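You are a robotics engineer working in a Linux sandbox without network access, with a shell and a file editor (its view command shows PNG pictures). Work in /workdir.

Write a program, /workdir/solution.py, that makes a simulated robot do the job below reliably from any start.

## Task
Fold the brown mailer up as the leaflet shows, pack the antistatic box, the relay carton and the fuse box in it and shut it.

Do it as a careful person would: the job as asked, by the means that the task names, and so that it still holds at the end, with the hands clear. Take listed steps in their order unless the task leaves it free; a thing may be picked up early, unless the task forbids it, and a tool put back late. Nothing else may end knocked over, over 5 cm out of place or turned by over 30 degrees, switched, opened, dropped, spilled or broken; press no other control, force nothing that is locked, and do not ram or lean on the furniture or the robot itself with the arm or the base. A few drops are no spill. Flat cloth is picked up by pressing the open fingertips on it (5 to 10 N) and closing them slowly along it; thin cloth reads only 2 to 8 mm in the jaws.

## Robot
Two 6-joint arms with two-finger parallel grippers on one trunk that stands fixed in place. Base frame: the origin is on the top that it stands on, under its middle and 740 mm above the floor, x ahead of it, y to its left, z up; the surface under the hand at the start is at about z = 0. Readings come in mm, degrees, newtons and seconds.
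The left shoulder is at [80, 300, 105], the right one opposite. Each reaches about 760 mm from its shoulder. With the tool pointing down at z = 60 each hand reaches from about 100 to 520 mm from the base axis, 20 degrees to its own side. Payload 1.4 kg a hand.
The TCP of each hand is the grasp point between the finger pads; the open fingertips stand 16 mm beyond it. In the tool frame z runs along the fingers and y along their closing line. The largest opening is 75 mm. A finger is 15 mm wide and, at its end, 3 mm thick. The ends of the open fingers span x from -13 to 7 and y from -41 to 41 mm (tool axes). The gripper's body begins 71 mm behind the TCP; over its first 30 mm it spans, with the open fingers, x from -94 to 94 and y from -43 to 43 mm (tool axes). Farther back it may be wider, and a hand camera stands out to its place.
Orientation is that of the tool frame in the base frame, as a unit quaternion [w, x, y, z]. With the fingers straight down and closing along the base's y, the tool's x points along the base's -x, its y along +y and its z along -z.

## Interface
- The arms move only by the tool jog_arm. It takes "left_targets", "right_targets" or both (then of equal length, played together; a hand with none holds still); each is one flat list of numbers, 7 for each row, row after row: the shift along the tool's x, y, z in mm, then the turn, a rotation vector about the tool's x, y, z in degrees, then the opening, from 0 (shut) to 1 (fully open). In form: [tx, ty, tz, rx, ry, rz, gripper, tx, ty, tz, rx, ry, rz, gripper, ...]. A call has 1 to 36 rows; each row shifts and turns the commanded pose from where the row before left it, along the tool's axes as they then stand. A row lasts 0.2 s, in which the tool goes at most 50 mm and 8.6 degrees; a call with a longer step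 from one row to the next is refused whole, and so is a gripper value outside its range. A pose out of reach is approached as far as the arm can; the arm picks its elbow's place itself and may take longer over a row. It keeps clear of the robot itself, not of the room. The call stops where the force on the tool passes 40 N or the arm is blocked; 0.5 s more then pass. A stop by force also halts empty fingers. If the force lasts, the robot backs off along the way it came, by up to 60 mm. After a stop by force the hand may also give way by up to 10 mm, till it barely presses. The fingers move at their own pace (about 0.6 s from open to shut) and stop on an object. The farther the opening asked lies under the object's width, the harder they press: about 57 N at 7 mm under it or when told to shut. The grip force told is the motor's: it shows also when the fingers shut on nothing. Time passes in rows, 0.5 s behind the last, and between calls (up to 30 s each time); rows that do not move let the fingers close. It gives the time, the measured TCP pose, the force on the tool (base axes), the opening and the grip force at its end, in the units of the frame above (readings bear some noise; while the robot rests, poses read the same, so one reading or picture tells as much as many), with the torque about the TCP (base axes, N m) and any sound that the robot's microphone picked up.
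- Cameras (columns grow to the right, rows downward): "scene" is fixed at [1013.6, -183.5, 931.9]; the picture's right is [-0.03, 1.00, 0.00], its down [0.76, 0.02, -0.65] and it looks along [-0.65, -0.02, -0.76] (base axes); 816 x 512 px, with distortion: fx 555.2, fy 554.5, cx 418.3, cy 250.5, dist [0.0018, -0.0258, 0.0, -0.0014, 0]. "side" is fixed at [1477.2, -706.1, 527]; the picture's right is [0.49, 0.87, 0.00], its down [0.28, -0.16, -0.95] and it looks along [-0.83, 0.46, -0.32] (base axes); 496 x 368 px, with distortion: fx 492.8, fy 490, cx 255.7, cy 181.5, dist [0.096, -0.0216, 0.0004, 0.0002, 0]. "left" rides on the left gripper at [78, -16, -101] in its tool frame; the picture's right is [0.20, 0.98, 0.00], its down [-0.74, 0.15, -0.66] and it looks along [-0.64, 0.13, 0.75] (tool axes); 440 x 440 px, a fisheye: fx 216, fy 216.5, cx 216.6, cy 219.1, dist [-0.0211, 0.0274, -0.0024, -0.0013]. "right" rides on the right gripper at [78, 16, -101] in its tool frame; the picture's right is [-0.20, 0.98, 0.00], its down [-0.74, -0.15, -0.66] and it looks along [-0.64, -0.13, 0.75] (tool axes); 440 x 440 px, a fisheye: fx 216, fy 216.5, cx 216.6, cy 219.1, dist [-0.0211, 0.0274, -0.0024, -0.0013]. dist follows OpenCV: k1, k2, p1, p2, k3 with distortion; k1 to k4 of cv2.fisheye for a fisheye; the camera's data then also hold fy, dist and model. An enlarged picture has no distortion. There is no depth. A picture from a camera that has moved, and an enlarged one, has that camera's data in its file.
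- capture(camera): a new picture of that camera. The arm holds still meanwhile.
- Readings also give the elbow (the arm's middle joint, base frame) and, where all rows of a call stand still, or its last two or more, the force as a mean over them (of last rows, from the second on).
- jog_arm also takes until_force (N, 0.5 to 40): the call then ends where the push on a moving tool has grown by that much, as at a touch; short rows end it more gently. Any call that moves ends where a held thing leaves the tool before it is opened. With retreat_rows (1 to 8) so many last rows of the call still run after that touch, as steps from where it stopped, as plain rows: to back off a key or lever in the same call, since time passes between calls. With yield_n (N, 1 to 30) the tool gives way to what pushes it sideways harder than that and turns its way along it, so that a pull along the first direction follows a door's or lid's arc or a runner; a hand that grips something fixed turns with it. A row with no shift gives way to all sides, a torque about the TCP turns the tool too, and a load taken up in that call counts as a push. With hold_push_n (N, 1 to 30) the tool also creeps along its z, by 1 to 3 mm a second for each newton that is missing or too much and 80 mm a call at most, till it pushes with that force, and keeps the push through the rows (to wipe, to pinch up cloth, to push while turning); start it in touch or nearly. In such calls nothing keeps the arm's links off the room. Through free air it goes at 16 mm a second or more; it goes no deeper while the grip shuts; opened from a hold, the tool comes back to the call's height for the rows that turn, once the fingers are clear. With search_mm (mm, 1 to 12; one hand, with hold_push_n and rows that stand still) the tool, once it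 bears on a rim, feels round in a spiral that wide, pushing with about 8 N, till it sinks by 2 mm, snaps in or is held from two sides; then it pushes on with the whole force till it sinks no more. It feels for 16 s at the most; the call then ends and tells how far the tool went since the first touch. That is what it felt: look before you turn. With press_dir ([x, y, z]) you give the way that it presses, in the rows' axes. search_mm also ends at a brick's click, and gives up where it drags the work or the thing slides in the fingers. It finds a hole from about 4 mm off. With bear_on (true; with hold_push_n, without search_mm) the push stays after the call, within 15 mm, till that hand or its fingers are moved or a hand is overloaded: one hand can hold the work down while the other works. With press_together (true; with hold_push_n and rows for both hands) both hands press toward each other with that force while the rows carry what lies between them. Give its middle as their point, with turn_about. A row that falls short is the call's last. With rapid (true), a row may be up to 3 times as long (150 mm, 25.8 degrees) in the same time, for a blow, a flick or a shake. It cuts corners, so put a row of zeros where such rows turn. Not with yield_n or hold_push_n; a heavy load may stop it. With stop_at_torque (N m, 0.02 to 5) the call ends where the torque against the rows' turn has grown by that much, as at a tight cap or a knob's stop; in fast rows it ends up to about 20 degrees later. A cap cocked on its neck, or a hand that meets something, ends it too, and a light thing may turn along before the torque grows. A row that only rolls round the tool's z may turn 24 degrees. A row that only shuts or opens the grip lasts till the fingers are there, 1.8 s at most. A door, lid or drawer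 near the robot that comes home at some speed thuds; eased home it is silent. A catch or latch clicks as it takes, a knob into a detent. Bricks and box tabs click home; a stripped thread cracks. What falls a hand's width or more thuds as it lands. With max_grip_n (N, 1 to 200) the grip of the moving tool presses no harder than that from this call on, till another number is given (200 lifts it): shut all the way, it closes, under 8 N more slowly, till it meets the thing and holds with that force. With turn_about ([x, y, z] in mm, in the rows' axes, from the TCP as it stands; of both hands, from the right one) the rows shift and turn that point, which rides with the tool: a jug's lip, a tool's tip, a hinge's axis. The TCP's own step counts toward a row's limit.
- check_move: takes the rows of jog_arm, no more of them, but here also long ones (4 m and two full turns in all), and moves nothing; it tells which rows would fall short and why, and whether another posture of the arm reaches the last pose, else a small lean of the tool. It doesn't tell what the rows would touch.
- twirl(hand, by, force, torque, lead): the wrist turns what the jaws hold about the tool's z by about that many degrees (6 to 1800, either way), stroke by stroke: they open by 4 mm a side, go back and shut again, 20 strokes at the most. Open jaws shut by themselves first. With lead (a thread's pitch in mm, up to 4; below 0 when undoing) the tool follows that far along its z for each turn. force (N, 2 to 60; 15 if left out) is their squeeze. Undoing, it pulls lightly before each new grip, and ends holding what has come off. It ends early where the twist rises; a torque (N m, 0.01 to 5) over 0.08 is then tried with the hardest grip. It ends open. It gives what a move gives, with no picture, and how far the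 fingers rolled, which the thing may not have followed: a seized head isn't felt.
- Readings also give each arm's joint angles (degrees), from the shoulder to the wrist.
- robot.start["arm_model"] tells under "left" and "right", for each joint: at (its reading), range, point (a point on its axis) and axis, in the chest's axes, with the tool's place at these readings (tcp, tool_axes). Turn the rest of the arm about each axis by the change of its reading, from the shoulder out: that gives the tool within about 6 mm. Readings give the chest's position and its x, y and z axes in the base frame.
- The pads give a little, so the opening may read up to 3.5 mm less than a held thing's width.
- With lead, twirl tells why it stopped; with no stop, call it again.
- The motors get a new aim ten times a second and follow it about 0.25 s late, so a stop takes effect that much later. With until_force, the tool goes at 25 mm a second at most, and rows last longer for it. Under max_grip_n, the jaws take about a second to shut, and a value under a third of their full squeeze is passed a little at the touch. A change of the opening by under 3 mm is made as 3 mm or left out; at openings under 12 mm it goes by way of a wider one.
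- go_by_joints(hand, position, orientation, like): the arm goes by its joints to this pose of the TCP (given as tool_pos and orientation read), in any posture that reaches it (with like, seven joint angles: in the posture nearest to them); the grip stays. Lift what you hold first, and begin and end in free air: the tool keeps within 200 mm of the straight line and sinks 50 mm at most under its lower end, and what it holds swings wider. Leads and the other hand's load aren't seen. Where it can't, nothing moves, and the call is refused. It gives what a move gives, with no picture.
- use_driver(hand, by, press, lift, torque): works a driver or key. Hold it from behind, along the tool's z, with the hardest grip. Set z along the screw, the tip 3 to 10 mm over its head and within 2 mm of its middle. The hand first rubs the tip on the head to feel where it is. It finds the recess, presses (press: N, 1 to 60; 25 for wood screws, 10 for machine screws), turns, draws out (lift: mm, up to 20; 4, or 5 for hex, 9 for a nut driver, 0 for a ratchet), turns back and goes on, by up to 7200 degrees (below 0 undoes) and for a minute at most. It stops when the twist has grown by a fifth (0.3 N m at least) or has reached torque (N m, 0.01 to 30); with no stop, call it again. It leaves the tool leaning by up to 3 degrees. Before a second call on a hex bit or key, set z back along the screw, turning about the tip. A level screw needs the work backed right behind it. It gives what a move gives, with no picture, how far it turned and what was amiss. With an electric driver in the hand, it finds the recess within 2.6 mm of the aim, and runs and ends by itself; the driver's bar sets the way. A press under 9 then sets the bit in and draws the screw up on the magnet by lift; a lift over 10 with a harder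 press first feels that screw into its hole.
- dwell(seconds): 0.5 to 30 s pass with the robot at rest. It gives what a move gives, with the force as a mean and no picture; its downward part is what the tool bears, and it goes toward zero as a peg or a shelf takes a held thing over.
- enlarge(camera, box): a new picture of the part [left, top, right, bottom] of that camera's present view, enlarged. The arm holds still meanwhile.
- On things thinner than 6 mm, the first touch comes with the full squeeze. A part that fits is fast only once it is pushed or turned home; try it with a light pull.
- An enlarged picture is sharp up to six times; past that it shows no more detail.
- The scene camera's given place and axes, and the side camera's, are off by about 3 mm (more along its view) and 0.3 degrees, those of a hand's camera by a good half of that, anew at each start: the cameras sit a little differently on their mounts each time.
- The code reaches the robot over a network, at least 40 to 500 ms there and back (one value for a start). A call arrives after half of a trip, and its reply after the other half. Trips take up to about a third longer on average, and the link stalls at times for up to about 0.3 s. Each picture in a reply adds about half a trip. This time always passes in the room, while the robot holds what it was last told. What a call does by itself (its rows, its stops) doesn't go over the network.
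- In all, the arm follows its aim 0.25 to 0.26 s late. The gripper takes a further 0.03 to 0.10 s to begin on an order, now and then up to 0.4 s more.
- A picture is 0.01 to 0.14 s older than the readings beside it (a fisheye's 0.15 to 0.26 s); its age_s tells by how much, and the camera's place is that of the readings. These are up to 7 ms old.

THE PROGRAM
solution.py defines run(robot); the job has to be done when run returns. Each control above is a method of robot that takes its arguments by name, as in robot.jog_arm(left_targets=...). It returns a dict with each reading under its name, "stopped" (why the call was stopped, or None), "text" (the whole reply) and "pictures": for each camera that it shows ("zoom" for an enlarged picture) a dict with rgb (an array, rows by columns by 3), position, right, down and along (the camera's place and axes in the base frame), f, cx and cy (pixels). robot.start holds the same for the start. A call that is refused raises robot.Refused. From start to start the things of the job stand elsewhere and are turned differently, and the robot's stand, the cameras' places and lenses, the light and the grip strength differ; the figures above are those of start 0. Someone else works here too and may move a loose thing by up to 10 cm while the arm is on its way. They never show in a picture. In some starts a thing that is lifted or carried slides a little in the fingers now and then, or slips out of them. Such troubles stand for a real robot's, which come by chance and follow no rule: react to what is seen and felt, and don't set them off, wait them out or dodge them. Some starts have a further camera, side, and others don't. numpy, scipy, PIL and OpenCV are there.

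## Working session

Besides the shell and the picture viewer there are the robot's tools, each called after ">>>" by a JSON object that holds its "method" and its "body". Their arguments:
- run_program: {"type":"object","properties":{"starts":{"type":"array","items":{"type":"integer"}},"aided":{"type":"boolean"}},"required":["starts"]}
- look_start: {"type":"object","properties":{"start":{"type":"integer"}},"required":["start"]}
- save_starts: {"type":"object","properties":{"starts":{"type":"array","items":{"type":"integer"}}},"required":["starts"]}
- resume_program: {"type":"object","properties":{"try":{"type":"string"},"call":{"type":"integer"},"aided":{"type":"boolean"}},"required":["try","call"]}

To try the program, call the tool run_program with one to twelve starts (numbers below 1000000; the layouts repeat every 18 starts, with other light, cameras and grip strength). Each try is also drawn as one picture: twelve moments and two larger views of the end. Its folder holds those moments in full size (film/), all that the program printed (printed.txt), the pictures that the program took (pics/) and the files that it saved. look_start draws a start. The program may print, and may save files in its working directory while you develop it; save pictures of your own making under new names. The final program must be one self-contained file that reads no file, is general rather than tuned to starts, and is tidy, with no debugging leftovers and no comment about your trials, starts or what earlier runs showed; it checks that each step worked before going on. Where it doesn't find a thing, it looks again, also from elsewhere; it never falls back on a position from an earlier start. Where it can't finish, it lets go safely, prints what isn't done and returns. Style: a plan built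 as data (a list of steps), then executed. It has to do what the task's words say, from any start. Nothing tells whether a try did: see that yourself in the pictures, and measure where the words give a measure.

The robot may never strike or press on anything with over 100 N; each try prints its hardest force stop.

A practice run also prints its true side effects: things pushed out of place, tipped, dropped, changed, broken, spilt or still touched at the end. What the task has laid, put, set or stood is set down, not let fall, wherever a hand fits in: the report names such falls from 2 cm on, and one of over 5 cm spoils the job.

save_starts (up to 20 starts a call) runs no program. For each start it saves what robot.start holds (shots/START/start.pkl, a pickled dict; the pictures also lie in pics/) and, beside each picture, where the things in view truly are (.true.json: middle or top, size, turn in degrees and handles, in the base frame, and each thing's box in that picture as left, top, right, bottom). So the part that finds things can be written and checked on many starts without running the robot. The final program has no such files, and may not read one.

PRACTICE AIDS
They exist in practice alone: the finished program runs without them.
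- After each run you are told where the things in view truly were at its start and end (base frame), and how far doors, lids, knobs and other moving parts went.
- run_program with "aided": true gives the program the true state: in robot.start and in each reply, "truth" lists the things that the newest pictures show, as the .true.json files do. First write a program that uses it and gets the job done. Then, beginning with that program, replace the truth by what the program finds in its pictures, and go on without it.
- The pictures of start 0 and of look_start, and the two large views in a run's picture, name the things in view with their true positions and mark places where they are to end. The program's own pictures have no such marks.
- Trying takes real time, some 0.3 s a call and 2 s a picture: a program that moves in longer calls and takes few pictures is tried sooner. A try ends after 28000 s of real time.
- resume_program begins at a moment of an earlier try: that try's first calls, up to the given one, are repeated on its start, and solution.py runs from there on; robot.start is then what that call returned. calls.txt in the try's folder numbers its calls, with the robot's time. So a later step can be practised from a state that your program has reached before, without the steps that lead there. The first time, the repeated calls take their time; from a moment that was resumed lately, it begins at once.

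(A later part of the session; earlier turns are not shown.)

```bash
cd /workdir; cat src/hand.py src/fold.py
```

```text
from sight import *


# ---------------------------------------------------------------- a hand at the mailer

EDGE = np.array([7.0, 0.0, 16.0])            # the corner of the fingertips on the camera's side


def finger(side, opening, x=1.5):
    """The tip of one finger, in tool axes."""
    return np.array([x, side * (opening / 2 + 1.5), 16.0])


def between(x, keys):
    """Interpolate a table {x: values}."""
    return [np.interp(x, list(keys), column) for column in zip(*keys.values())]


class Hand:
    """A hand whose poses are given in the mailer's frame as for the left hand; the right hand mirrors them."""

    def __init__(self, job, name):
        self.job, self.rig, self.name, self.arm = job, job.rig, name, job.rig.arm[name]
        self.sign = 1 if name == "left" else -1
        self.side = "+" if name == "left" else "-"

    def world(self):
        return self.job.M @ np.diag([self.sign, 1, 1, 1.0])

    def way(self, T, grip=None, force=None, tip=TIP, straight=True):
        flip = np.array([1, self.sign, 1, 1.0])
        return Way(self.world() @ T * flip, grip, None if force is None else self.world()[:3, :3] @ force, tip * flip[:3], straight)

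    def to(self, p, R, grip=None, force=None, tip=TIP, straight=True):
        return self.way(at(p, R, tip), grip, force, tip, straight)

    def local(self, T):
        return np.linalg.inv(self.world()) @ T * [1, self.sign, 1, 1.0]

    def tip(self, tip=TIP):
        return apply(self.local(self.arm.true()), tip)

    def go(self, *ways, **options):
        self.rig.move(**{self.name: ways}, **options)

    def reach(self, *ways, within=1.5, **options):
        """Go through free air and come to stand exactly."""
        self.go(*ways, still=1, **options)
        self.rig.settle(self.name, within=within)

    def follow(self, way, gain):
        """Go to `way` against whatever holds the hand back."""
        self.go(way, speed=50, still=1)
        self.arm.pull(gain, 9)

    def grip(self, opening, squeeze=None, rows=4):
        self.go(Way(grip=opening), still=rows, squeeze=squeeze)
        return self.arm.opening

    def hold(self, p, R, force, opening, tip=TIP):
        """Press the mailer down at p with the fingertips."""
        p = np.array(p, float)
        self.reach(self.to([*p[:2], 115], R, opening, None, tip, False), self.to(p + 10 * UP, R, tip=tip), within=2)
        self.go(self.to(p, R, tip=tip), self.to(p, R, None, -force * UP, tip), speed=70, still=1)

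    def lift(self, height=115):
        """Ease off and rise straight up."""
        T = self.arm.true()
        self.arm.trim = np.zeros(6)
        self.go(Way(T), speed=100)
        self.go(Way(pose(max(height - self.arm.tip()[2], 0) * UP) @ T), speed=140)

    def home(self):
        """The pose from which the hand's camera looks at the mailer."""
        return self.to([205, -25, 170], lean(0, 45, 90), 75, straight=False)
from hand import *


# ---------------------------------------------------------------- folding
# A crease keeps a little over half of the angle that it was bent to, so every panel is bent well past its place.

def pry(hand, edge, out, camera, angle, tilt=0):
    """Raise a flat flap: one fingertip pins it near its crease, the other takes its edge, and the hand tips over."""
    edge, out, camera = (np.array([*v, 0.0]) for v in (edge, out, camera))
    R = axes(-UP * cos(tilt) - camera * sin(tilt), camera)
    x, side = 7 if tilt else 1.5, -np.sign(R[:, 1] @ out)

    def pinning(turn, z, opening, back=68, **options):
        return hand.way(at(edge - back * out + z * UP, rot(np.cross(out, UP) * turn) @ R, finger(side, opening, x)), **options)

    both = dict(force=-14 * UP, tip=np.array([x, 0, 16.0]))
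    hand.reach(pinning(-2, 100, 75, grip=75, straight=False), pinning(-2, 12, 75))
    hand.go(pinning(-3, 3, 75), pinning(-3, 3, 75, **both), speed=50, still=2)
    hand.go(pinning(-3, 3, 66, **both), speed=50)
    if hand.grip(0, 8, 8) > 50:
        for turn in range(10, angle + 1, 10):
            hand.go(pinning(turn, 3, 66, force=-14 * UP, tip=finger(side, 66, x)), speed=60, turn=30)
    else:
        turn = 0
    hand.grip(75, 200, 3)
    hand.go(pinning(turn, 10, 66), pinning(turn, 50, 66, 75), pinning(0, 110, 66, 75), speed=120)


def raise_back(hand, holder, wing):
    """Pinch the raised wing, roll lid and back wall over the base, and bend the lid back on the return."""
    def pinch(wing, back=0, lid=0, x=140, gap=0):
        return frame("wing+", {"back": back, "lid": lid, "wing+": wing}) @ pose((x, 200, 1.5 + gap), axes((-1, 0, 0), (0, -1, 0)))

    R = pinch(52)[:3, :3]
    edge = apply(frame("wing+", {"wing+": wing}), (155.4, 200, 1.5)) + 10 * R[:, 1] * np.sign(R[2, 1])
    scoop = lambda depth: pose(edge + (depth - 16) * R[:, 2], R)
    holder.hold((170, -10, 3), lean(0, 35, 90), 20, 0)
    hand.reach(hand.way(pose(70 * UP) @ scoop(-20), 38, straight=False), hand.way(scoop(-12)))
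    hand.go(hand.way(scoop(17)), speed=50)
    hand.go(hand.way(pinch(40, x=154, gap=10)), hand.way(pinch(55, x=154, gap=15)), hand.way(pinch(55, gap=8)), speed=40)
    hand.go(hand.way(pinch(55)), speed=40)
    hand.grip(0, 200, 5)
    hand.job.note("pinch", hand)
    for back in (*range(15, 151, 15), 160, 170):
        hand.go(hand.way(pinch(np.interp(back, (15, 90, 150, 170), (55, 5, -15, -25)), back)), speed=80, turn=30)
        hand.job.note(f"roll {back}", hand)
    hand.go(Way(), still=10)
    hand.go(Way(pose(110 * UP) @ hand.arm.fk(hand.arm.goal)), speed=80)
    for back, lid, angle in ((120, 10, -5), (100, 0, 0), (90, -20, 15), (90, -40, 25), (90, -60, 40), (85, -30, 20)):
        hand.go(hand.way(pinch(angle, back, lid)), speed=80, turn=30)
        hand.job.note(f"back {back} {lid}", hand)
    hand.grip(38, rows=3)
    hand.go(Way(hand.arm.true() @ pose((0, 0, -70))))
    holder.lift()


def raise_front(hand, holder):
    """Slip the fingertips under the front wall's edge and push it over along its arc."""
    def on_wall(angle, radius, inward=0.0, onward=0.0, up=0, **options):
        share = np.clip((angle - 30) / 60, 0, 1)
        out, on = np.array([0, -cos(angle), sin(angle)]), np.array([0, sin(angle), cos(angle)])
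        R = lean(-30 + 30 * share, 45 - 10 * share, -5 + 5 * share)
        return hand.to(np.array([28, -66.6, 1.5 + up]) + radius * out, R, force=onward * on - inward * out, **options)

    def where():
        _, y, z = hand.tip() - (0, -66.6, 1.5)
        return np.degrees(np.arctan2(z, -y)), np.hypot(y, z)

    holder.hold((45, 27, 3), lean(0, 32, 0), 20, 30)
    hand.reach(on_wall(0, 86, up=90, grip=0, straight=False), on_wall(0, 86, up=1))
    hand.go(on_wall(1, 68), on_wall(1, 66, 4, 1), speed=40, still=1)
    for _ in range(14):
        angle, radius = where()
        aim = 12 + 1.1 * angle
        if aim > 145:
            hand.go(on_wall(152, 55, 3, 22), speed=50, still=12)
            hand.job.note("press", hand)
            break
        radius = max(55, min(radius, 68) - 3 * (aim > 45))
        hand.go(on_wall(aim, radius, 4 * np.clip((70 - aim) / 30, 0, 1), 1.5 + 0.03 * aim), speed=50)
        hand.job.note(f"front {aim:.0f}", hand)
    hand.go(*[on_wall(a, 55) for a in (140, 110, 80) if a < angle + 15], on_wall(70, 115), speed=80)
    holder.lift()


def fold_ear(hand, wall, wall_angle, first):
    """Sweep an ear from angle `first` round into the box."""
    ear, end = wall + " ear+", 1 if wall == "back" else -1
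    keys = ({-40: (-5, 58, 32, 31), 0: (-5, 58, 45, 32), 45: (-5, 56, 65, 32), 135: (-8, 56, 65, 32)} if wall == "back" else
            {-60: (0, 15, 110, 36), 0: (0, 25, 120, 36), 135: (15, 35, 135, 36)})

    def behind(angle, radius=46, gap=5, push=0.0, up=0, **options):
        toward, tilt, camera, height = between(angle, keys)
        F = frame(ear, {wall: wall_angle, ear: angle})
        p = apply(F, (105 + radius, end * (66.6 + height), -gap)) + up * UP
        return hand.to(p, lean(toward, tilt, camera), force=push * F[:3, 2], **options)

    if wall == "back":
        hand.go(behind(max(first, -15), 100, 0, up=60, grip=0, straight=False), behind(first + 4, 90, 0), behind(first, 66, 16), speed=120)
        hand.go(behind(first, 55, 8, 1), behind(first + 10, 50, 6, 1.5), speed=60)
    else:
        hand.go(behind(first, 46, 14, up=80, grip=0, straight=False), behind(first, 46, 14), speed=120)
    for angles in ((-20, -10, 5), (20, 35, 50), (70, 90, 110), (125, 145)):
        ways = [behind(a, push=1.5) for a in angles if a > first]
        if ways:
            hand.go(*ways, speed=60)
            hand.job.note(f"{wall} ear {angles[-1]}", hand)
    hand.go(behind(120), behind(90), behind(60, gap=8), behind(50, 75, 12, up=15), speed=100)
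    hand.lift()


def at_side(hand, x, z, tilt, opening=0, force=(0, 0), **options):
    """A way that puts the outer fingertip at (x, z) of the side wall's middle."""
    return hand.to((x, -6, z), lean(0, tilt, 90), opening, np.array([force[0], 0, force[1]]), finger(-1, opening), **options)


def round_side(hand, angle, radius, tilt, opening=0):
    return at_side(hand, 108 + radius * cos(angle), 1.5 + radius * sin(angle), tilt, opening, (-sin(angle), cos(angle)))


def raise_side(hand):
    """Slip the fingertips under the pried end of a side panel and stand it up."""
    hand.reach(at_side(hand, 268, 70, 58, straight=False), at_side(hand, 262, 7, 58), within=1.2)
    hand.go(at_side(hand, 250, 4, 58), at_side(hand, 220, 5, 58, force=(-1.5, -1)), speed=50)
    hand.job.note("in", hand)
    hand.go(*[round_side(hand, a, 108, 58) for a in (15, 30, 45, 60, 75, 90, 102)], speed=70)
    hand.job.note("raised", hand)
    hand.go(at_side(hand, 130, 100, 62), at_side(hand, 190, 85, 70), speed=120)


def roll_side(hand):
    """Take the side panel between the fingers and roll its inner wall over into the box."""
    hand.go(at_side(hand, 190, 62, 72, 32), speed=120, still=2)
    for angle, tilt in ((52, 72), (70, 68), (86, 65), (100, 62)):
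        hand.go(round_side(hand, angle, 86, tilt, 32), speed=60)
    hand.job.note("again", hand)
    for x, z, tilt, down in ((94, 86, 62, 2), (87, 80, 47, 5), (83, 71, 35, 8), (83, 60, 27, 9), (78, 45, 14, 7), (80, 32, 5, 5)):
        hand.go(at_side(hand, x, z, tilt, 32, (-5, -down)), speed=50)
        hand.job.note(f"over {z}", hand)
    hand.go(at_side(hand, 80, 24, 0, 32, (-3, -5)), at_side(hand, 82, 18, -6, 32, (-3, -4)), speed=40)
    hand.job.note("in", hand)


def lock_side(hand):
    """Pinch the double wall and draw it down until its tabs click into their slots."""
    hand.grip(0, 200, 3)
    hand.go(at_side(hand, 104, 26, 0), speed=40)
    for attempt in range(3):
        hand.job.note("shut", hand)
        if hand.arm.opening < 9.6:
            break
        hand.grip(0 if attempt % 2 else max(0.8, hand.arm.opening - 9), 200, 3)
    width = hand.arm.opening
    for less in (1.5, 2.0, 2.6):
        hand.grip(max(width - less, 0))
        if hand.arm.squeeze < 24:
            break
    opening, squeeze = hand.arm.grip, min(hand.arm.squeeze, 24)
    hand.go(at_side(hand, 104 - opening / 2, hand.tip()[2] - 2, 0, opening, (0, -squeeze)),
            at_side(hand, 104 - opening / 2, 12, 0, opening, (0, -1.5 * squeeze)), speed=25, still=2)
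    hand.job.note("down", hand)
    hand.go(at_side(hand, 88, 20, 0, 32), still=3)
    hand.go(at_side(hand, 88, 110, 0, 32))


def crease_tuck(hand, lid):
    """Pinch the tuck flap at its end and bend it forward; its spring is what will hold the lid shut."""
    def pinch(angle, x=68, **options):
        return hand.way(frame("tuck", {"back": 89, "lid": lid, "tuck": angle}) @ at((x, 298, 1.5), axes((-1, 0, 0), (0, -1, 0))), **options)

    first = hand.job.angles["tuck"]
    hand.reach(pinch(first, 160, grip=55, straight=False), pinch(first), within=2)
    hand.grip(0, 200, 5)
    hand.job.note("pinch", hand)
    for angle in (30, 60, 90, 115):
        if angle > first:
            hand.go(pinch(max(angle - 15, first)), pinch(angle), speed=100)
            hand.job.note(f"tuck {angle}", hand)
    hand.go(*[pinch(a) for a in (100, 85, 70, 60)], speed=100)
    hand.grip(30, rows=3)
    hand.go(Way(hand.arm.true() @ pose((0, 0, -70))))


def crease_wing(hand, lid):
    """Sweep a wing forward with one finger while the other passes behind the lid, then pinch the two together."""
    F, R = frame("lid", {"back": 89, "lid": lid}), axes((-cos(20), -sin(20), 0), (0, -1, 0))
    tip = finger(np.sign(R[2, 1]), 66)

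    def behind(angle, gap=3, radius=45, push=0, **options):
        normal = np.array([-sin(angle), 0, cos(angle)])
        p = np.array([97 + radius * cos(angle), 190, 1.5 + radius * sin(angle)]) - gap * normal
        return hand.way(F @ at(p, R, tip), 66, F[:3, :3] @ normal * push, tip, **options)

    hand.go(behind(0, 20, 85, straight=False), behind(0, 14), still=1)
    for angles in ((0, 15), (30, 45), (60, 75), (90, 105), (120, 135)):
        hand.go(*[behind(a, push=2) for a in angles], speed=60)
        hand.job.note(f"wing {angles[-1]}", hand)
    hand.go(behind(135))
    hand.grip(9, 200, 5)
    hand.job.note("pinch", hand)
    hand.grip(66, rows=3)
    hand.go(behind(110), behind(90, 10), behind(70, 20, 60), behind(30, 20, 85), speed=100)


def shut_lid(hand, holder, first, spring):
    """Span the corner of lid and tuck flap with the fingers, squeeze it sharp, swing it into the box and press the lid home."""
    def corner(lid, tuck, out=0, wider=0, down=0.0, onward=0.0):
        F = frame("lid", {"back": 89, "lid": lid})
        a, b = apply(F, (5, 233.5, 0)), apply(frame("tuck", {"back": 89, "lid": lid, "tuck": tuck}), (5, 300.5, 0))
        inward, side = unit(np.cross((1, 0, 0), b - a)), np.array([1.0, 0, 0])
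        inward *= np.sign(inward @ ((a + b) / 2 - apply(F, (5, 263.5, 1.5))))
        R = axes(inward * cos(60) - side * sin(60), inward * sin(60) + side * cos(60))
        return hand.to((a + b) / 2 - out * inward, R, min(75, np.linalg.norm(b - a) + wider), onward * F[:3, 2] - down * UP, EDGE)

    above = corner(first, spring, 15, 20)
    hand.reach(Way(pose(hand.world()[:3, :3] @ (125, 0, 65)) @ above.T, 75, straight=False), Way(pose(45 * UP) @ above.T), above, within=2)
    for lid in (first, *[a for a in (-5, 8, 20) if a > first]):
        hand.go(corner(lid, spring, -2, 10, onward=1.2 * (lid > first)), speed=50)
    hand.job.note("lid", hand)
    for tuck, down, wider in ((spring, 0, 0), (72, 2, 0), (87, 3, 0), (102, 3.5, -2), (117, 4, -4), (120, 4, -7)):
        hand.follow(corner(17, tuck, 0, wider, down, 0.6), 0.7)
        hand.job.note(f"fold {tuck}", hand)
    for lid in (26, 35, 43, 52, 61, 70):
        hand.follow(corner(lid, 120, 0, -9, min(3, (70 - lid) / 10), 0.6), 0.4)
        hand.job.note(f"lid {lid}", hand)
        if lid == 61:
            T = holder.arm.true()
            holder.go(Way(T), Way(pose(holder.world()[:3, :3] @ (60, 0, 35)) @ T), speed=120)
    start, level = hand.local(hand.arm.fk(hand.arm.goal)), pose(R=lean(0, 55, 0))
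    rear = lambda opening: finger(np.sign(start[1, 1]), opening - 3, 7)
    p = apply(start, rear(hand.arm.grip))
    for opening, share in ((38, 0.3), (52, 0.6), (70, 1)):
        hand.follow(hand.to(p, blend(start, level, share)[:3, :3], opening, -0.5 * UP, rear(opening)), 0.3)
        hand.job.note(f"open {opening}", hand)
    for z in (90, 80, 71):
        hand.follow(hand.to([*p[:2], z], level[:3, :3], 70, -2 * UP, rear(70)), 0.6)
        hand.job.note(f"down {z}", hand)
    hand.go(hand.to([*p[:2], 70], level[:3, :3], 70, -10 * UP, rear(70)), still=3)
    hand.lift(150)
```

```bash
cd /workdir; cat src/job.py src/plan.py
```

```text
from fold import *


# ---------------------------------------------------------------- the job

STAGES = ((388, 65, 82), (290, 32, 90), (358, 35, 90))      # x, y, yaw of the mailer, worked left of the middle
SLOTS = {"antistatic box": (31, 26), "relay carton": (-48, -30), "fuse box": (42, -32)}     # X toward the packing hand
LANES = ((2, (295, -15), 50), (1, (50, -175), 55), (0, (185, 200), 45), (2, (190, 110), 35))   # stage, place, radius


def bearing(v):
    return np.degrees(np.arctan2(v[1], v[0]))


def grasp(flip, pitch):
    """The tool's pose in an item's frame: closing across its width, the wrist pitched toward the camera."""
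    return at((0, 0, 3.5 + 6 * abs(sin(pitch))), lean(flip, pitch, flip))


class Job:
    def __init__(self, robot):
        self.rig = Rig(robot)
        self.eyes = Eyes(self.rig)
        self.hands = {h: Hand(self, h) for h in HANDS}
        self.items = [Item(name, *spec) for name, spec in ITEMS.items()]
        self.M = self.table = self.packer = None
        self.angles = dict.fromkeys(PANELS, 0.0)
        self.stage, self.measured = -1, False

    def note(self, *args):
        pass

    # ---- finding things

    def survey(self):
        """Find blank, table and items, and choose where to work."""
        views = [self.eyes.capture("scene")]
        self.M, share = find_blank(views)
        if share < 0.6:
            self.rig.move(**{h: [Way(at((240, 420 * s, 130), lean(180, 10, 180)), straight=False)] for h, s in zip(HANDS, (1, -1))})
            views += [self.eyes.capture(c) for c in self.eyes.fixed]
            self.M, share = find_blank(views)
            if share < 0.5:
                raise Failed("the flat mailer is nowhere to be seen")
        views = self.calibrate(((300, 150, 140, 0), (380, 160, 120, 50), (270, 190, 170, -45)))
        self.table = find_table([v for v in views if v.camera == "scene"])
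        if self.table is None:
            raise Failed("the table is not to be seen")
        self.packer = self.hands["right"]
        for item in self.items:
            if not self.spot(item, views):
                self.search(item)
        away = -1 if np.mean([item.T[1, 3] for item in self.items]) > self.M[1, 3] else 1
        self.packer = self.hands["right" if away > 0 else "left"]
        support = lambda s: min(depth(self.table, p) for p in apply(self.stages(s)[2], [(100, -20, 0), (-100, -20, 0), (0, -60, 0)]))
        side = away if support(away) > min(5, support(-away)) else -away
        self.places = self.stages(side)
        self.near, self.far = (self.hands[h] for h in HANDS[::side])

    @staticmethod
    def stages(side):
        return [place(x, side * y, 90 + side * (yaw - 90)) for x, y, yaw in STAGES]

    def calibrate(self, stations):
        """Look at the flat blank from several sides, and learn from that where it and the hands truly are."""
        middle, views = apply(self.M, (0, 40, 0)), []
        for x, y, z, roll in stations:
            ways = {}
            for h, s in zip(HANDS, (1, -1)):
                p = np.array([x, s * np.clip(s * middle[1] + y, -50, 400), z])
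                tilt = np.degrees(np.arctan2(np.linalg.norm((p - middle)[:2]), z + 60))
                ways[h] = [Way(at(p, lean(bearing(p - middle), min(tilt, 55), 180 + s * roll)), 75, straight=False)]
            self.rig.move(still=1, **ways)
            views += [self.eyes.capture(c) for c in (*HANDS, "scene")]
        M, share = find_blank(views[-1:])
        if share > 0.6 and np.linalg.norm(apply(M, (0, 40, 0)) - middle) > 35:
            self.M = M
            raise Failed("the mailer has been moved")
        views += [v for v in (self.eyes.enlarge(c, apply(self.M, lifted(1.1 * BLANK))) for c in self.eyes.fixed) if v]
        self.M = self.eyes.calibrate(views, self.M)
        return views

    def measure_flat(self):
        self.calibrate(((330, 150, 120, 0), (400, 170, 110, 55), (300, 230, 90, -50), (260, 140, 160, 60), (400, 260, 100, 10)))
        self.measured = True

    def spot(self, item, views, z=0, near=None):
        """Take the item's pose from the view that shows it best."""
        found = [f for f in (find_item(v, item, self.table, z, near) for v in views) if f and f[1] < 4.5]
        if found:
            item.T = min(found, key=lambda f: f[1])[0]
        return bool(found)

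    def search(self, item):
        hand = self.packer
        for x, y, toward, tilt in ((300, 300, 180, 10), (380, 380, 160, 35), (220, 420, 180, 5), (380, 200, 150, 35), (230, 190, 110, 25)):
            s = hand.sign
            hand.go(Way(at((x, s * y, 150), lean(s * toward, tilt, 180)), 75, straight=False), still=1)
            if self.spot(item, [self.eyes.capture(c) for c in (hand.name, *self.eyes.fixed)]):
                return
        raise Failed(f"the {item.name} is nowhere to be seen")

    def look(self, expected=None):
        """Stand both hands off and measure where the mailer lies and how its creases stand."""
        self.rig.move(still=1, **{h: [hand.home()] for h, hand in self.hands.items()})
        views = [self.eyes.capture(h) for h in HANDS]
        extent = apply(self.M, [(x, y, z) for x in (-260, 260) for y, z in ((-150, 0), (150, 0), (150, 260 if self.angles["back"] > 30 else 0))]
                       + [(0, 330 * (self.angles["back"] < 30), 0)])
        views += [v for v in (self.eyes.enlarge(c, extent) for c in self.eyes.fixed) if v]
        self.measure(views, expected or {})
        return views

    # ---- moving things about

    def room(self, item):
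        """For each cell of the table, how far it is from where this item would be in the way."""
        taken = [other.outline() for other in self.items if other is not item]
        for A, B in zip([self.M] + self.places[self.stage + 1:], self.places[self.stage + 1:] + [None]):
            taken += [apply(blend(A, A if B is None else B, s), lifted(BLANK)) for s in np.linspace(0, 1, 12)]
        for stage, (x, y), radius in LANES:
            if stage >= self.stage:
                taken += [apply(self.places[stage], lifted(arc(s * x, y, radius, 0, 330, 12))) for s in (1, -1)]
        taken += [np.array(arc(x, y, radius, 0, 330, 12)) for x, y, radius in ((0, 0, 60), (60, 300, 70), (60, -300, 70))]
        taken += [np.array([(25, y), (95, y), (95, 2 * y), (25, 2 * y)]) for y in (200, -200)]
        free = cv2.dilate(cover([self.table]), np.ones((3, 3))) & (1 - cover(taken))
        return cv2.distanceTransform(free, cv2.DIST_L2, 5) * CELL

    @staticmethod
    def margin(item, room, x, y, yaw):
        """The least room round the item and the fingers beside it, if it lay at (x, y, yaw)."""
        length, width = item.size[:2] / 2
        points = [(a * length, b * width) for a in (-1, -0.5, 0, 0.5, 1) for b in (-1, 0, 1)] + [(0, width + 6), (0, -width - 6)]
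        cells = (np.stack([x, y], -1)[..., None, :] + apply(place(0, 0, yaw), lifted(points))[:, :2] - CORNER) / CELL
        cells = np.clip(np.round(cells).astype(int), 0, np.array(room.shape) - 1)
        return room[cells[..., 0], cells[..., 1]].min(-1)

    def grasps(self, T, pitches):
        """The grasps by which the packing hand can take up an item that lies at T."""
        for pitch in pitches:
            for flip in (0, 180):
                if self.can_reach(T @ grasp(flip, pitch)):
                    yield grasp(flip, pitch)

    def can_reach(self, T):
        return all(self.packer.arm.solve(pose(z * UP) @ T) is not None for z in (0, 45))

    def is_ready(self, item):
        """Out of the mailer's way, and lying so that it can be packed."""
        return self.margin(item, self.room(item), *item.T[:2, 3], heading(item.T)) > 7 and any(True for _ in self.grasps(item.T, [20]))

    def parking(self, item, held):
        """A free place where an item that is held by grasp `held` can be set down and taken up again."""
        room, shoulder = self.room(item), self.packer.arm.points[0, :2]
        x, y = CELLS[::2, ::2, 0].ravel(), CELLS[::2, ::2, 1].ravel()
        radius = np.hypot(x - shoulder[0], y - shoulder[1])
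        x, y, radius = (v[(radius > 150) & (radius < 470) & (x > 100)] for v in (x, y, radius))
        options = []
        for yaw in range(0, 360, 15):
            camera = wrap(yaw + heading(held) - np.degrees(np.arctan2(y - shoulder[1], x - shoulder[0])) - 180)
            margin = self.margin(item, room, x, y, yaw)
            score = np.minimum(margin, 26) - 0.03 * np.abs(radius - 300) - 0.05 * np.maximum(np.abs(camera) - 55, 0)
            options += [(score[i], x[i], y[i], yaw) for i in np.flatnonzero((margin > 12) & (np.abs(camera) < 95))]
        tried = []
        for _, *spot in sorted(options, reverse=True):
            if all(np.abs(np.subtract(spot, old)).max() > 20 for old in tried):
                tried.append(spot)
                if self.can_reach(place(*spot) @ held) and any(True for _ in self.grasps(place(*spot), [20])):
                    return place(*spot)
                if len(tried) > 25:
                    break
        return None

    def approach(self, item, choose):
        """Hover over the item as `choose` says, and look again until it lies where it was thought to."""
        hand = self.packer
        for _ in range(4):
            held = choose()
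            if held is None:
                return None
            before = item.T
            hand.reach(Way(pose(55 * UP) @ before @ held, 75, straight=False), within=2.5)
            if not self.spot(item, [self.eyes.capture(hand.name)], near=before[:3, 3]):
                hand.lift(150)
                self.search(item)
            turn = wrap(heading(item.T) - heading(before))
            item.T = item.T @ place(0, 0, 180 * (abs(turn) > 90))
            if np.linalg.norm(item.T[:3, 3] - before[:3, 3]) < 15 and abs(wrap(heading(item.T) - heading(before))) < 12:
                return held
        raise Failed(f"the {item.name} doesn't keep its place")

    def pick(self, item, held, height):
        hand, T = self.packer, item.T @ held
        hand.reach(Way(pose(24 * UP) @ T, min(75, item.size[1] + 26)))
        hand.reach(Way(T), speed=80)
        hand.grip(0, 25, 6)
        self.check_held(item)
        hand.go(Way(pose(25 * UP) @ T), Way(pose(height * UP) @ T), speed=120)
        self.check_held(item)

    def check_held(self, item):
        if abs(self.packer.arm.opening - item.size[1] + 1) > 5:
            raise Failed(f"the {item.name} is not in the fingers")

    def put(self, item, T, opening, height):
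        """Lower the tool to pose T, let the item go and rise."""
        hand = self.packer
        hand.reach(Way(pose(12 * UP) @ T), speed=100)
        self.check_held(item)
        hand.go(Way(T, force=-1.0 * UP), speed=40, still=2)
        hand.grip(item.size[1] + opening, 200)
        hand.go(Way(T), Way(T @ pose((0, 0, -height))), speed=100)

    def set_aside(self, item):
        """Carry the item to a free place; False if there is none for it yet."""
        def choose():
            for held in self.grasps(item.T, (20, 0, 35, -15)):
                goal[:] = [self.parking(item, held)]
                if goal[0] is not None:
                    return held

        goal = []
        held = self.approach(item, choose)
        if held is None:
            return False
        self.pick(item, held, 55)
        item.T = goal[0]
        self.packer.go(Way(pose(55 * UP) @ item.T @ held, straight=False))
        self.put(item, item.T @ held, 22, 60)
        return True

    def draw_near(self, item):
        """Press on an item that can't be grasped where it lies, and draw it toward the middle of the arm's reach."""
        def choose():
            out = item.T[:2, 3] - hand.arm.points[0, :2]
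            tilt = np.interp(np.linalg.norm(out), (150, 300, 450, 620), (-25, 10, 20, 50))
            return inv(item.T) @ at(apply(item.T, item.size[2] * UP), lean(bearing(-out), tilt, bearing(-out)))

        hand = self.packer
        held = self.approach(item, choose)
        T, start = item.T @ held, item.T[:3, 3]
        others = [other for other in self.items if other is not item]

        def worth(shift):
            path = [start + s * shift for s in np.linspace(0.2, 1, 5)]
            room = min(min(depth(self.table, p), np.linalg.norm(p) - 80, *(-depth(o.outline(), p) for o in others)) for p in path)
            radius = np.linalg.norm((start + shift - hand.arm.points[0])[:2])
            return min(room - item.size[0] / 2, 10) - 0.3 * max(abs(radius - 330) - 100, 0) - 0.02 * np.linalg.norm(shift)

        shift = max((d * np.array([cos(a), sin(a), 0]) for a in range(0, 360, 15) for d in (60, 100, 140, 180)), key=worth)
        hand.reach(Way(pose(12 * UP) @ T, 14))
        hand.go(Way(T), Way(T, force=-6 * UP), speed=50, still=1)
        hand.go(Way(pose(shift) @ T, force=2 * unit(shift) - 6 * UP), speed=70, still=1)
        hand.lift(75)
        item.T = pose(shift) @ item.T

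    def clear_one(self, items):
        """Deal with one of the items that isn't ready."""
        waiting = [item for item in items if not self.is_ready(item)]
        for item in waiting:
            if self.set_aside(item):
                return
        stuck = [item for item in waiting if not any(True for _ in self.grasps(item.T, (20, 0, 35, -15)))]
        if stuck:
            self.draw_near(stuck[0])
        elif not any(self.set_aside(item) for item in self.items[::-1] if item not in waiting):
            raise Failed("there is no free place on the table")

    def press_points(self, goal):
        """Two points of the mailer, and tool axes, by which the hands can slide it to `goal`."""
        path = [blend(self.M, goal, s) for s in (0, 0.25, 0.5, 0.75, 1)]
        flat = self.angles["back"] < 30
        points = [(x, y, 3) for x in range(-210, 211, 30) for y in range(-105, 300, 30) if depth(BLANK, (x, y)) > 27] if flat else \
                 [(x, 0, 3) for x in (-145, -125, -85, 85, 125, 145)]
        points = np.array([p for p in points if all(depth(self.table, q) > 12 and np.linalg.norm(q) > 170 for q in (apply(M, p) for M in path))])
        tracks, usable = np.array([apply(M, points) for M in path]), {}
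        for h in HANDS:
            radius = np.linalg.norm((tracks - self.rig.arm[h].points[0])[..., :2], axis=-1)
            usable[h] = np.flatnonzero((radius.min(0) > 215) & (radius.max(0) < 500))
        score = lambda i, j: min((tracks[:, i, 1] - tracks[:, j, 1]).min(), 290) - 0.3 * np.linalg.norm((points[i] + points[j]) / 2 - (0, 20, 3))
        for pair in sorted(((i, j) for i in usable["left"] for j in usable["right"]), key=lambda pair: -score(*pair))[:15]:
            if (tracks[:, pair[0], 1] - tracks[:, pair[1], 1]).min() < 165:
                continue
            choice = {}
            for h, i, s in zip(HANDS, pair, (1, -1)):
                arm = self.rig.arm[h]
                out = (tracks[:, i] - arm.points[0])[:, :2]
                tilt = np.interp(np.linalg.norm(out, axis=1).max(), (300, 500), (8, 25))
                R = lean(bearing(-out[2]), tilt, bearing(-out[2])) if flat else lean(90 * s, 20, 90 * s + 8 * s)
                if all(arm.solve(at(p, R)) is not None for p in tracks[::2, i]):
                    choice[h] = (points[i], R)
            if len(choice) == 2:
                return choice
        return None

    def slide(self, stage):
        """Press on the mailer with both hands and slide it to the place of this stage, or as far as they can."""
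        for share in (1, 0.7, 0.45, 0.25):
            goal = blend(self.M, self.places[stage], share)
            choice = self.press_points(goal)
            if choice:
                break
        else:
            raise Failed("the hands can't slide the mailer from where it lies")
        start, move, force = self.M, self.rig.move, 9
        on = lambda h, M, shift=0: at(apply(M, choice[h][0]) + shift, choice[h][1])
        move(still=1, **{h: [Way(on(h, start, 110 * UP), 0, straight=False), Way(on(h, start, 14 * UP))] for h in HANDS})
        move(speed=50, still=1, **{h: [Way(on(h, start)), Way(on(h, start), force=-force * UP)] for h in HANDS})
        lag = lambda h, M: (apply(M, choice[h][0]) - self.rig.arm[h].tip()) * (1, 1, 0)
        off = {h: -lag(h, start) for h in HANDS}
        push = {h: 0.35 * force * unit(lag(h, goal) + off[h] + 1e-6) - force * UP for h in HANDS}
        move(speed=70, still=1, **{h: [Way(on(h, blend(start, goal, s), off[h]), force=push[h]) for s in (0.02, 0.25, 0.5, 0.75, 1)] for h in HANDS})
        extra = dict.fromkeys(HANDS, 0)
        for _ in range(3):
            left = {h: lag(h, goal) + off[h] for h in HANDS}
            if max(np.linalg.norm(v) for v in left.values()) < 3:
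                break
            extra = {h: extra[h] + left[h] for h in HANDS}
            move(speed=40, still=1, **{h: [Way(on(h, goal, off[h] + extra[h]), force=push[h])] for h in HANDS})
        now = {h: self.rig.arm[h].true() for h in HANDS}
        move(speed=100, **{h: [Way(now[h], force=-force * UP), Way(now[h]), Way(pose(105 * UP) @ now[h])] for h in HANDS})
        self.M, self.stage = goal, stage - (share < 1)

    def is_at(self, stage, within=14):
        return np.linalg.norm(apply(inv(self.M) @ self.places[stage], [(-150, 0, 0), (150, 0, 0)]) - [(-150, 0, 0), (150, 0, 0)], axis=1).max() < within

    def pack(self, item):
        """Take the item up and lay it in its place in the box, the wrist leaning away from the nearest wall."""
        hand, (x, y) = self.packer, SLOTS[item.name]
        held = self.approach(item, lambda: next(self.grasps(item.T, [20]), None))
        if held is None:
            return self.clear_one([item])
        self.pick(item, held, 110)
        roll = 15 * np.sign(y)
        T = pose((x, y, 3 + item.size[1] / 2 * sin(15)), rot([roll, 0, 0])) @ grasp(0, 20)
        over = lambda p: hand.way(pose(p, T[:3, :3]) @ pose(-TIP))
        hand.go(hand.to((205, -25, 125), lean(0, 25, 0), straight=False))
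        self.check_held(item)
        hand.reach(over((x + 8, 0.3 * y, 105)))
        self.check_held(item)
        hand.go(hand.way(T @ pose((0, 0, -30))), speed=80)
        self.put(item, hand.way(T).T, 9, 55)
        hand.go(over((x + 25, 0, 115)), hand.to((205, -25, 140), lean(0, 35, 20)))
        item.T = self.M @ pose((hand.sign * x, y, 3))

    def is_packed(self, item):
        corners = apply(inv(self.M), lifted(item.outline()))
        return np.abs(corners[:, 0]).max() < 93 and corners[:, 1].min() > -60 and corners[:, 1].max() < 68

    # ---- the steps that fold

    def hold_floor(self, hand):
        hand.hold((45, -12, 3), lean(0, 18, 0), 20, 36)

    def hold_rim(self, hand):
        hand.hold((103, -38, 71), lean(0, 62, 0), 22, 36, EDGE)

    def other(self, hand):
        return self.near if hand is self.far else self.far

    def ear(self, hand, wall):
        self.hold_floor(self.other(hand))
        fold_ear(hand, wall, self.angles[wall], self.angles[wall + " ear" + hand.side])
        self.other(hand).lift()

    def side(self, hand):
        self.hold_floor(self.other(hand))
        if self.angles["outer" + hand.side] < 25:
            raise_side(hand)
        else:
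            hand.go(at_side(hand, 190, 100, 70, straight=False))
        roll_side(hand)
        self.rig.heard = ""
        lock_side(hand)
        self.other(hand).lift()

    def on_lid(self, hand, action):
        self.hold_rim(self.other(hand))
        action(hand, self.angles["lid"] + self.angles["back"] - 89)
        self.other(hand).lift()

    def shut(self):
        self.hold_rim(self.near)
        shut_lid(self.far, self.near, self.angles["lid"] + self.angles["back"] - 89, self.angles["tuck"])

    def let_go(self):
        """After a mishap: open the fingers and draw both hands up and away."""
        for hand in self.hands.values():
            try:
                hand.arm.restart()
                hand.grip(min(75, hand.arm.opening + 25), 200, 3)
                hand.go(Way(hand.arm.true() @ pose((0, 0, -30))), speed=80)
                hand.lift()
            except Failed:
                continue
from job import *


# ---------------------------------------------------------------- the plan

class Step:
    """`act` is repeated until `done`. `creases` gives (least, usual, most) degrees for the creases that it works on."""

    def __init__(self, name, act, *args, creases=None, done=None, tries=3, look=True):
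        self.name, self.act, self.args, self.creases, self.check, self.tries, self.look = name, act, args, creases or {}, done, tries, look

    def done(self, job):
        return all(low <= job.angles[c] <= high for c, (low, _, high) in self.creases.items()) and (not self.check or self.check())


def make_plan(job):
    near, far = job.near, job.far
    plan = [
        Step("set the things aside", job.clear_one, job.items, done=lambda: all(map(job.is_ready, job.items)), tries=10, look=False),
        Step("slide the blank in front of the robot", job.slide, 0, done=lambda: job.is_at(0), tries=5),
        Step("measure it there", job.measure_flat, done=lambda: job.measured, look=False),
        Step("pry up a lid wing", pry, near, (-155.4, 207), (-1, 0), (0, -1), 60, creases={"wing" + far.side: (17, 27, 60)}),
        Step("raise the back wall", lambda: raise_back(far, near, job.angles["wing" + far.side]),
             creases={"back": (70, 83, 100), "lid": (-40, -14, 15), "back ear+": (-180, -38, 180), "back ear-": (-180, -38, 180),
                      "wing" + far.side: (-180, 6, 180)}),
        Step("draw the mailer near", job.slide, 1, done=lambda: job.is_at(1)),
        Step("pry up the front wall", pry, near, (60, -134), (0, -1), (1, 0), 30, creases={"front": (7, 10, 120)}),
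        Step("raise the front wall", raise_front, near, far,
             creases={"front": (80, 92, 110), "front ear+": (-180, -41, 180), "front ear-": (-180, -41, 180)}),
        Step("push the mailer out", job.slide, 2, done=lambda: job.is_at(2)),
    ]
    for hand in (far, near):
        k = hand.side
        plan += [
            Step("pry up a side panel", pry, hand, (250, -35), (1, 0), (0, 1), 40, creases={"inner" + k: (8, 13, 120)}),
            Step("fold a back ear in", job.ear, hand, "back", creases={"back ear" + k: (60, 77, 120)}),
            Step("fold a front ear in", job.ear, hand, "front", creases={"front ear" + k: (60, 77, 120)}),
            Step("roll a side wall over and lock it", job.side, hand,
                 creases={"outer" + k: (82, 90, 98), "top" + k: (-180, 80, 180), "inner" + k: (60, 100, 130),
                          "front ear" + k: (-180, 90, 180), "back ear" + k: (-180, 90, 180)}),
        ]
    plan += [Step("pack the " + item.name, job.pack, item, done=partial(job.is_packed, item), tries=5) for item in job.items]
    plan += [
        Step("crease a lid wing", job.on_lid, near, crease_wing, creases={"wing" + near.side: (84, 92, 115)}),
        Step("crease the tuck flap", job.on_lid, far, crease_tuck, creases={"tuck": (40, 57, 100)}),
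        Step("crease a lid wing", job.on_lid, far, crease_wing, creases={"wing" + far.side: (84, 92, 115)}),
        Step("shut the lid", job.shut, creases={"lid": (84, 91, 100), "tuck": (75, 89, 105)}),
    ]
    return plan


def carry_out(job, step):
    for _ in range(step.tries):
        if step.done(job):
            return
        try:
            step.act(*step.args)
        except Failed as trouble:
            print(f"{step.name}: {trouble}")
            job.let_go()
        if step.look:
            job.look({crease: usual for crease, (_, usual, _) in step.creases.items()})
    if not step.done(job):
        raise Failed(step.name)
```

```bash
cd /workdir; ls dev out runs | head -150; cat dev/sim.py dev/t6.py dev/gt.py dev/o.sh
```

```text
dev:
__pycache__
cal1.py
cal2.py
cam.py
core.py
dp.py
dry.py
flat.py
geo0.py
gt.py
id1.py
kin.py
lab.py
model.py
montage.py
o.sh
ops.py
rig.py
s1.py
s2.py
s3.py
sim.py
states.pkl
steps.py
t1.py
t2.py
t3.py
t4.py
t5.py
t6.py
z.sh

out:
cal.pkl
m1.png
m2.png

runs:
002_start0
003_start0
004_start0
005_start0
006_start0
007_start0
008_start0
009_start0
010_start0
011_start0
012_start0
013_start0
014_start0
014_start1
014_start2
015_start0
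016_start0
017_start0
018_start0
019_start0
020_start0
020_start1
020_start4
021_start0
022_start0
023_start0
024_start0
025_start0
026_start0
027_start0
028_start0
029_start0
030_start0
031_start0
032_start0
033_start0
034_start0
035_start0
036_start0
037_start0
038_start0
039_start0
040_start0
041_start0
042_start0
043_start0
044_start0
045_start0
046_start0
047_start0
048_start0
049_start0
050_start0
051_start0
052_start0
053_start0
053_start1
053_start10
053_start15
053_start4
053_start5
054_start0
054_start10
054_start15
054_start4
"""offline: perfect arms and perfect sight; reports clearances with the detailed hull model"""
import sys,time,copy; sys.path[:0]=['/workdir/src']; sys.path.append('/workdir/dev')
from plan import *; import gt, model
np.set_printoptions(suppress=True,precision=1,linewidth=200)
OLD=lambda A:{k.replace('front ear','fear').replace('back ear','bear'):v for k,v in A.items()}
class Fake:
    class Refused(Exception): pass
    def __init__(s,n): s.start=gt.start(n); s.t=0; s.width=2
    def jog_arm(s,**kw):
        r=dict(stopped=None,text='')
        for h in HANDS:
            if h+'_targets' in kw:
                R=np.reshape(kw[h+'_targets'],(-1,7)); n=len(R)
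                if np.linalg.norm(R[:,:3],axis=1).max()>50 or np.linalg.norm(R[:,3:6],axis=1).max()>8.6: print('  ROW TOO LONG',np.linalg.norm(R[:,:3],axis=1).max(),np.linalg.norm(R[:,3:6],axis=1).max())
            a=s.job.rig.arm[h]; q=a.goal-a.offset; T=a.fk(q); x,y,z,w=Rotation.from_matrix(T[:3,:3]).as_quat()
            r.update({h+'_tool_pos':list(T[:3,3]),h+'_orientation':[w,x,y,z],h+'_joint angles':list(np.insert(q,2,0)),h+'_opening':max(a.grip,s.width),h+'_finger_force':14})
        s.t+=0.2*n+0.6; return r
class Sim(Job):
    def __init__(s,n,report=True,jitter=0):
        f=Fake(n); f.job=s; Job.__init__(s,f); s.n=n; s.report=report; s.trace={h:[] for h in HANDS}; s.count=0; s.tag=''; s.jit=jitter
        for h in HANDS:
            def row(q,bend,a=s.rig.arm[h],h=h): s.trace[h].append((q,a.grip)); return Arm.row(a,q,bend)
            s.rig.arm[h].row=row
        s.rig.move=s.move; s.eyes.capture=lambda c:s.v; s.eyes.enlarge=lambda *a:None; s.eyes.calibrate=lambda v,M:s.M
        s.v=s.eyes.view('scene',f.start['pictures']['scene']); s.T=gt.truth(n)
    def spot(s,item,views,z=0,near=None):
        if item.T is None: x,y,z,a=s.T[item.name]; item.T=place(x+s.jit*np.random.randn(),y+s.jit*np.random.randn(),a)
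        return True
    def pick(s,item,*a): s.rig.robot.width=item.size[1]; Job.pick(s,item,*a)
    def put(s,*a): Job.put(s,*a); s.rig.robot.width=2
    def measure(s,views,expected): s.angles.update(expected)
    def look(s,expected=None): s.angles.update(expected or {}); Job.look(s,expected)
    def note(s,tag,*a):
        s.tag=tag; w=tag.split(); k=a[0].side if a else ''
        if w[0]=='tuck': s.angles['tuck']=min(57,int(w[1]))
        if w[0]=='wing': s.angles['wing'+k]=min(90,int(w[1])+30)
        if w[0]=='front' and w[1]!='ear': s.angles['front']=min(90,int(w[1])+5)
        if w[1:2]==['ear']: s.angles[w[0]+' ear'+k]=min(77,int(w[2])+10)
        if w[0]=='back' and w[1]!='ear': s.angles.update(back=int(w[1]),lid=int(w[2]))
        if w[0]=='lid' and len(w)>1: s.angles['lid']=int(w[1])
        if w[0]=='raised': s.angles['outer'+k]=50
        if w[0]=='again': s.angles.update({'outer'+k:90,'top'+k:80,'inner'+k:100})
    def move(s,**kw):
        for h in HANDS: s.trace[h].clear()
        Rig.move(s.rig,**kw); s.count+=1
        if not s.report or s.M is None: return
        A=s.rig.arm; n=max(map(len,s.trace.values())); I=sorted({*range(0,n,2),n-1}); P={h:{i:model.parts(h,*(s.trace[h][i] if s.trace[h] else (A[h].goal,A[h].grip))) for i in I} for h in HANDS}
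        for h in HANDS:
            if h not in kw: continue
            free=any(not w.straight for w in kw[h]); o=[]; other=P['left' if h=='right' else 'right']; shape=OLD(s.angles)
            for name,fn,lim in(('card',lambda i:model.card(P[h][i],s.M,shape,skip=('tipP','tipM')),8 if free else 0),('floor',lambda i:model.floor(P[h][i]),10),('own',lambda i:model.own(P[h][i]),25),('other',lambda i:model.gap(P[h][i],other[i]+model.MAST),22)):
                v,i=min((fn(i),i) for i in I)
                if v[0]<lim: o.append(f'{name}{v}@{i+1}/{n}')
            w=kw[h][-1]
            if w.T is not None:
                F=A[h].fk(A[h].goal); e=np.linalg.norm(rotvec((inv(w.T)@F)[:3,:3])); d=np.linalg.norm(apply(F,w.tip)-apply(w.T,w.tip))
                if e>5 or d>1.5: o.append(f'off {e:.0f}deg {d:.0f}mm q={A[h].goal.round()}')
            if o: print(f'  [{s.count} {s.tag}]',h[0],'FREE' if free else '',' '.join(o).replace("'",''))
def play(n,first=0,last=99,report=True,jitter=0):
    j=Sim(n,report and first==0,jitter); j.survey(); P=make_plan(j)
    for i,st in enumerate(P[:last+1]):
        j.report=report and i>=first; j.rig.robot.width=66 if st.act is pry else 2; j.tag=''
        if j.report: print(i,st.name,f't={j.rig.robot.t:.0f}')
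        carry_out(j,st)
    return j
if __name__=='__main__': play(*map(int,sys.argv[1:]))
from sim import *
ims=[]
for n in range(18):
    t0=time.time(); log=[]
    for name in('set_aside','draw_near','slide'):
        def wrapf(f,name=name):
            def g(s,x):
                r=f(s,x); log.append(name[:4]+':'+(x.name[0] if name!='slide' else str(s.stage))+('-' if r is False else '')); return r
            return g
        setattr(Sim,name,wrapf(getattr(Job,name)))
    j=Sim(n,False); j.survey(); P=make_plan(j); it0=[i.outline() for i in j.items]; M0=j.M; room=j.room(None)
    try: carry_out(j,P[0]); carry_out(j,P[1]); ok='ok'
    except Failed as e: ok='FAIL '+str(e)
    print(n,ok,j.near.name,' '.join(log),f'{time.time()-t0:.0f}s')
    im=cv2.cvtColor(((room>0)*120+60).astype(np.uint8),cv2.COLOR_GRAY2BGR); px=lambda P:[np.round((P[:,:2]-CORNER)[:,::-1]/CELL).astype(np.int32)]
    cv2.polylines(im,px(apply(M0,lifted(BLANK))),True,(0,140,255))
    for o,i in zip(it0,j.items): cv2.polylines(im,px(o),True,(255,255,255)); cv2.fillPoly(im,px(i.outline()),(0,0,255))
    im=im[80:285,60:350].copy(); cv2.putText(im,str(n),(3,14),0,0.5,(0,255,255),1); ims.append(im)
cv2.imwrite('/workdir/out/m1.png',np.vstack([np.hstack(ims[i:i+6]) for i in range(0,18,6)]))
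import json,glob,pickle,numpy as np
ITEM={'antistatic box':'pink','relay carton':'blue','fuse box':'yellow'}
def truth(s):
    o={}
    for f in glob.glob(f'/workdir/shots/{s}/pics/*.true.json'):
        t=json.load(open(f)); t=t['things'] if isinstance(t,dict) else t
        for x in t:
            if x['name']=='brown mailer' or x['name'] in ITEM: o[x['name']]=(*x['centre'],x['yaw'])
    return o
def start(s): return pickle.load(open(f'/workdir/shots/{s}/start.pkl','rb'))
cd /workdir; R=$(ls runs | tail -1 | cut -d_ -f1); for d in runs/${R}_*; do echo "== $d"; cut -c1-220 $d/out.txt; tail -4 $d/printed.txt | cut -c1-300; done
```

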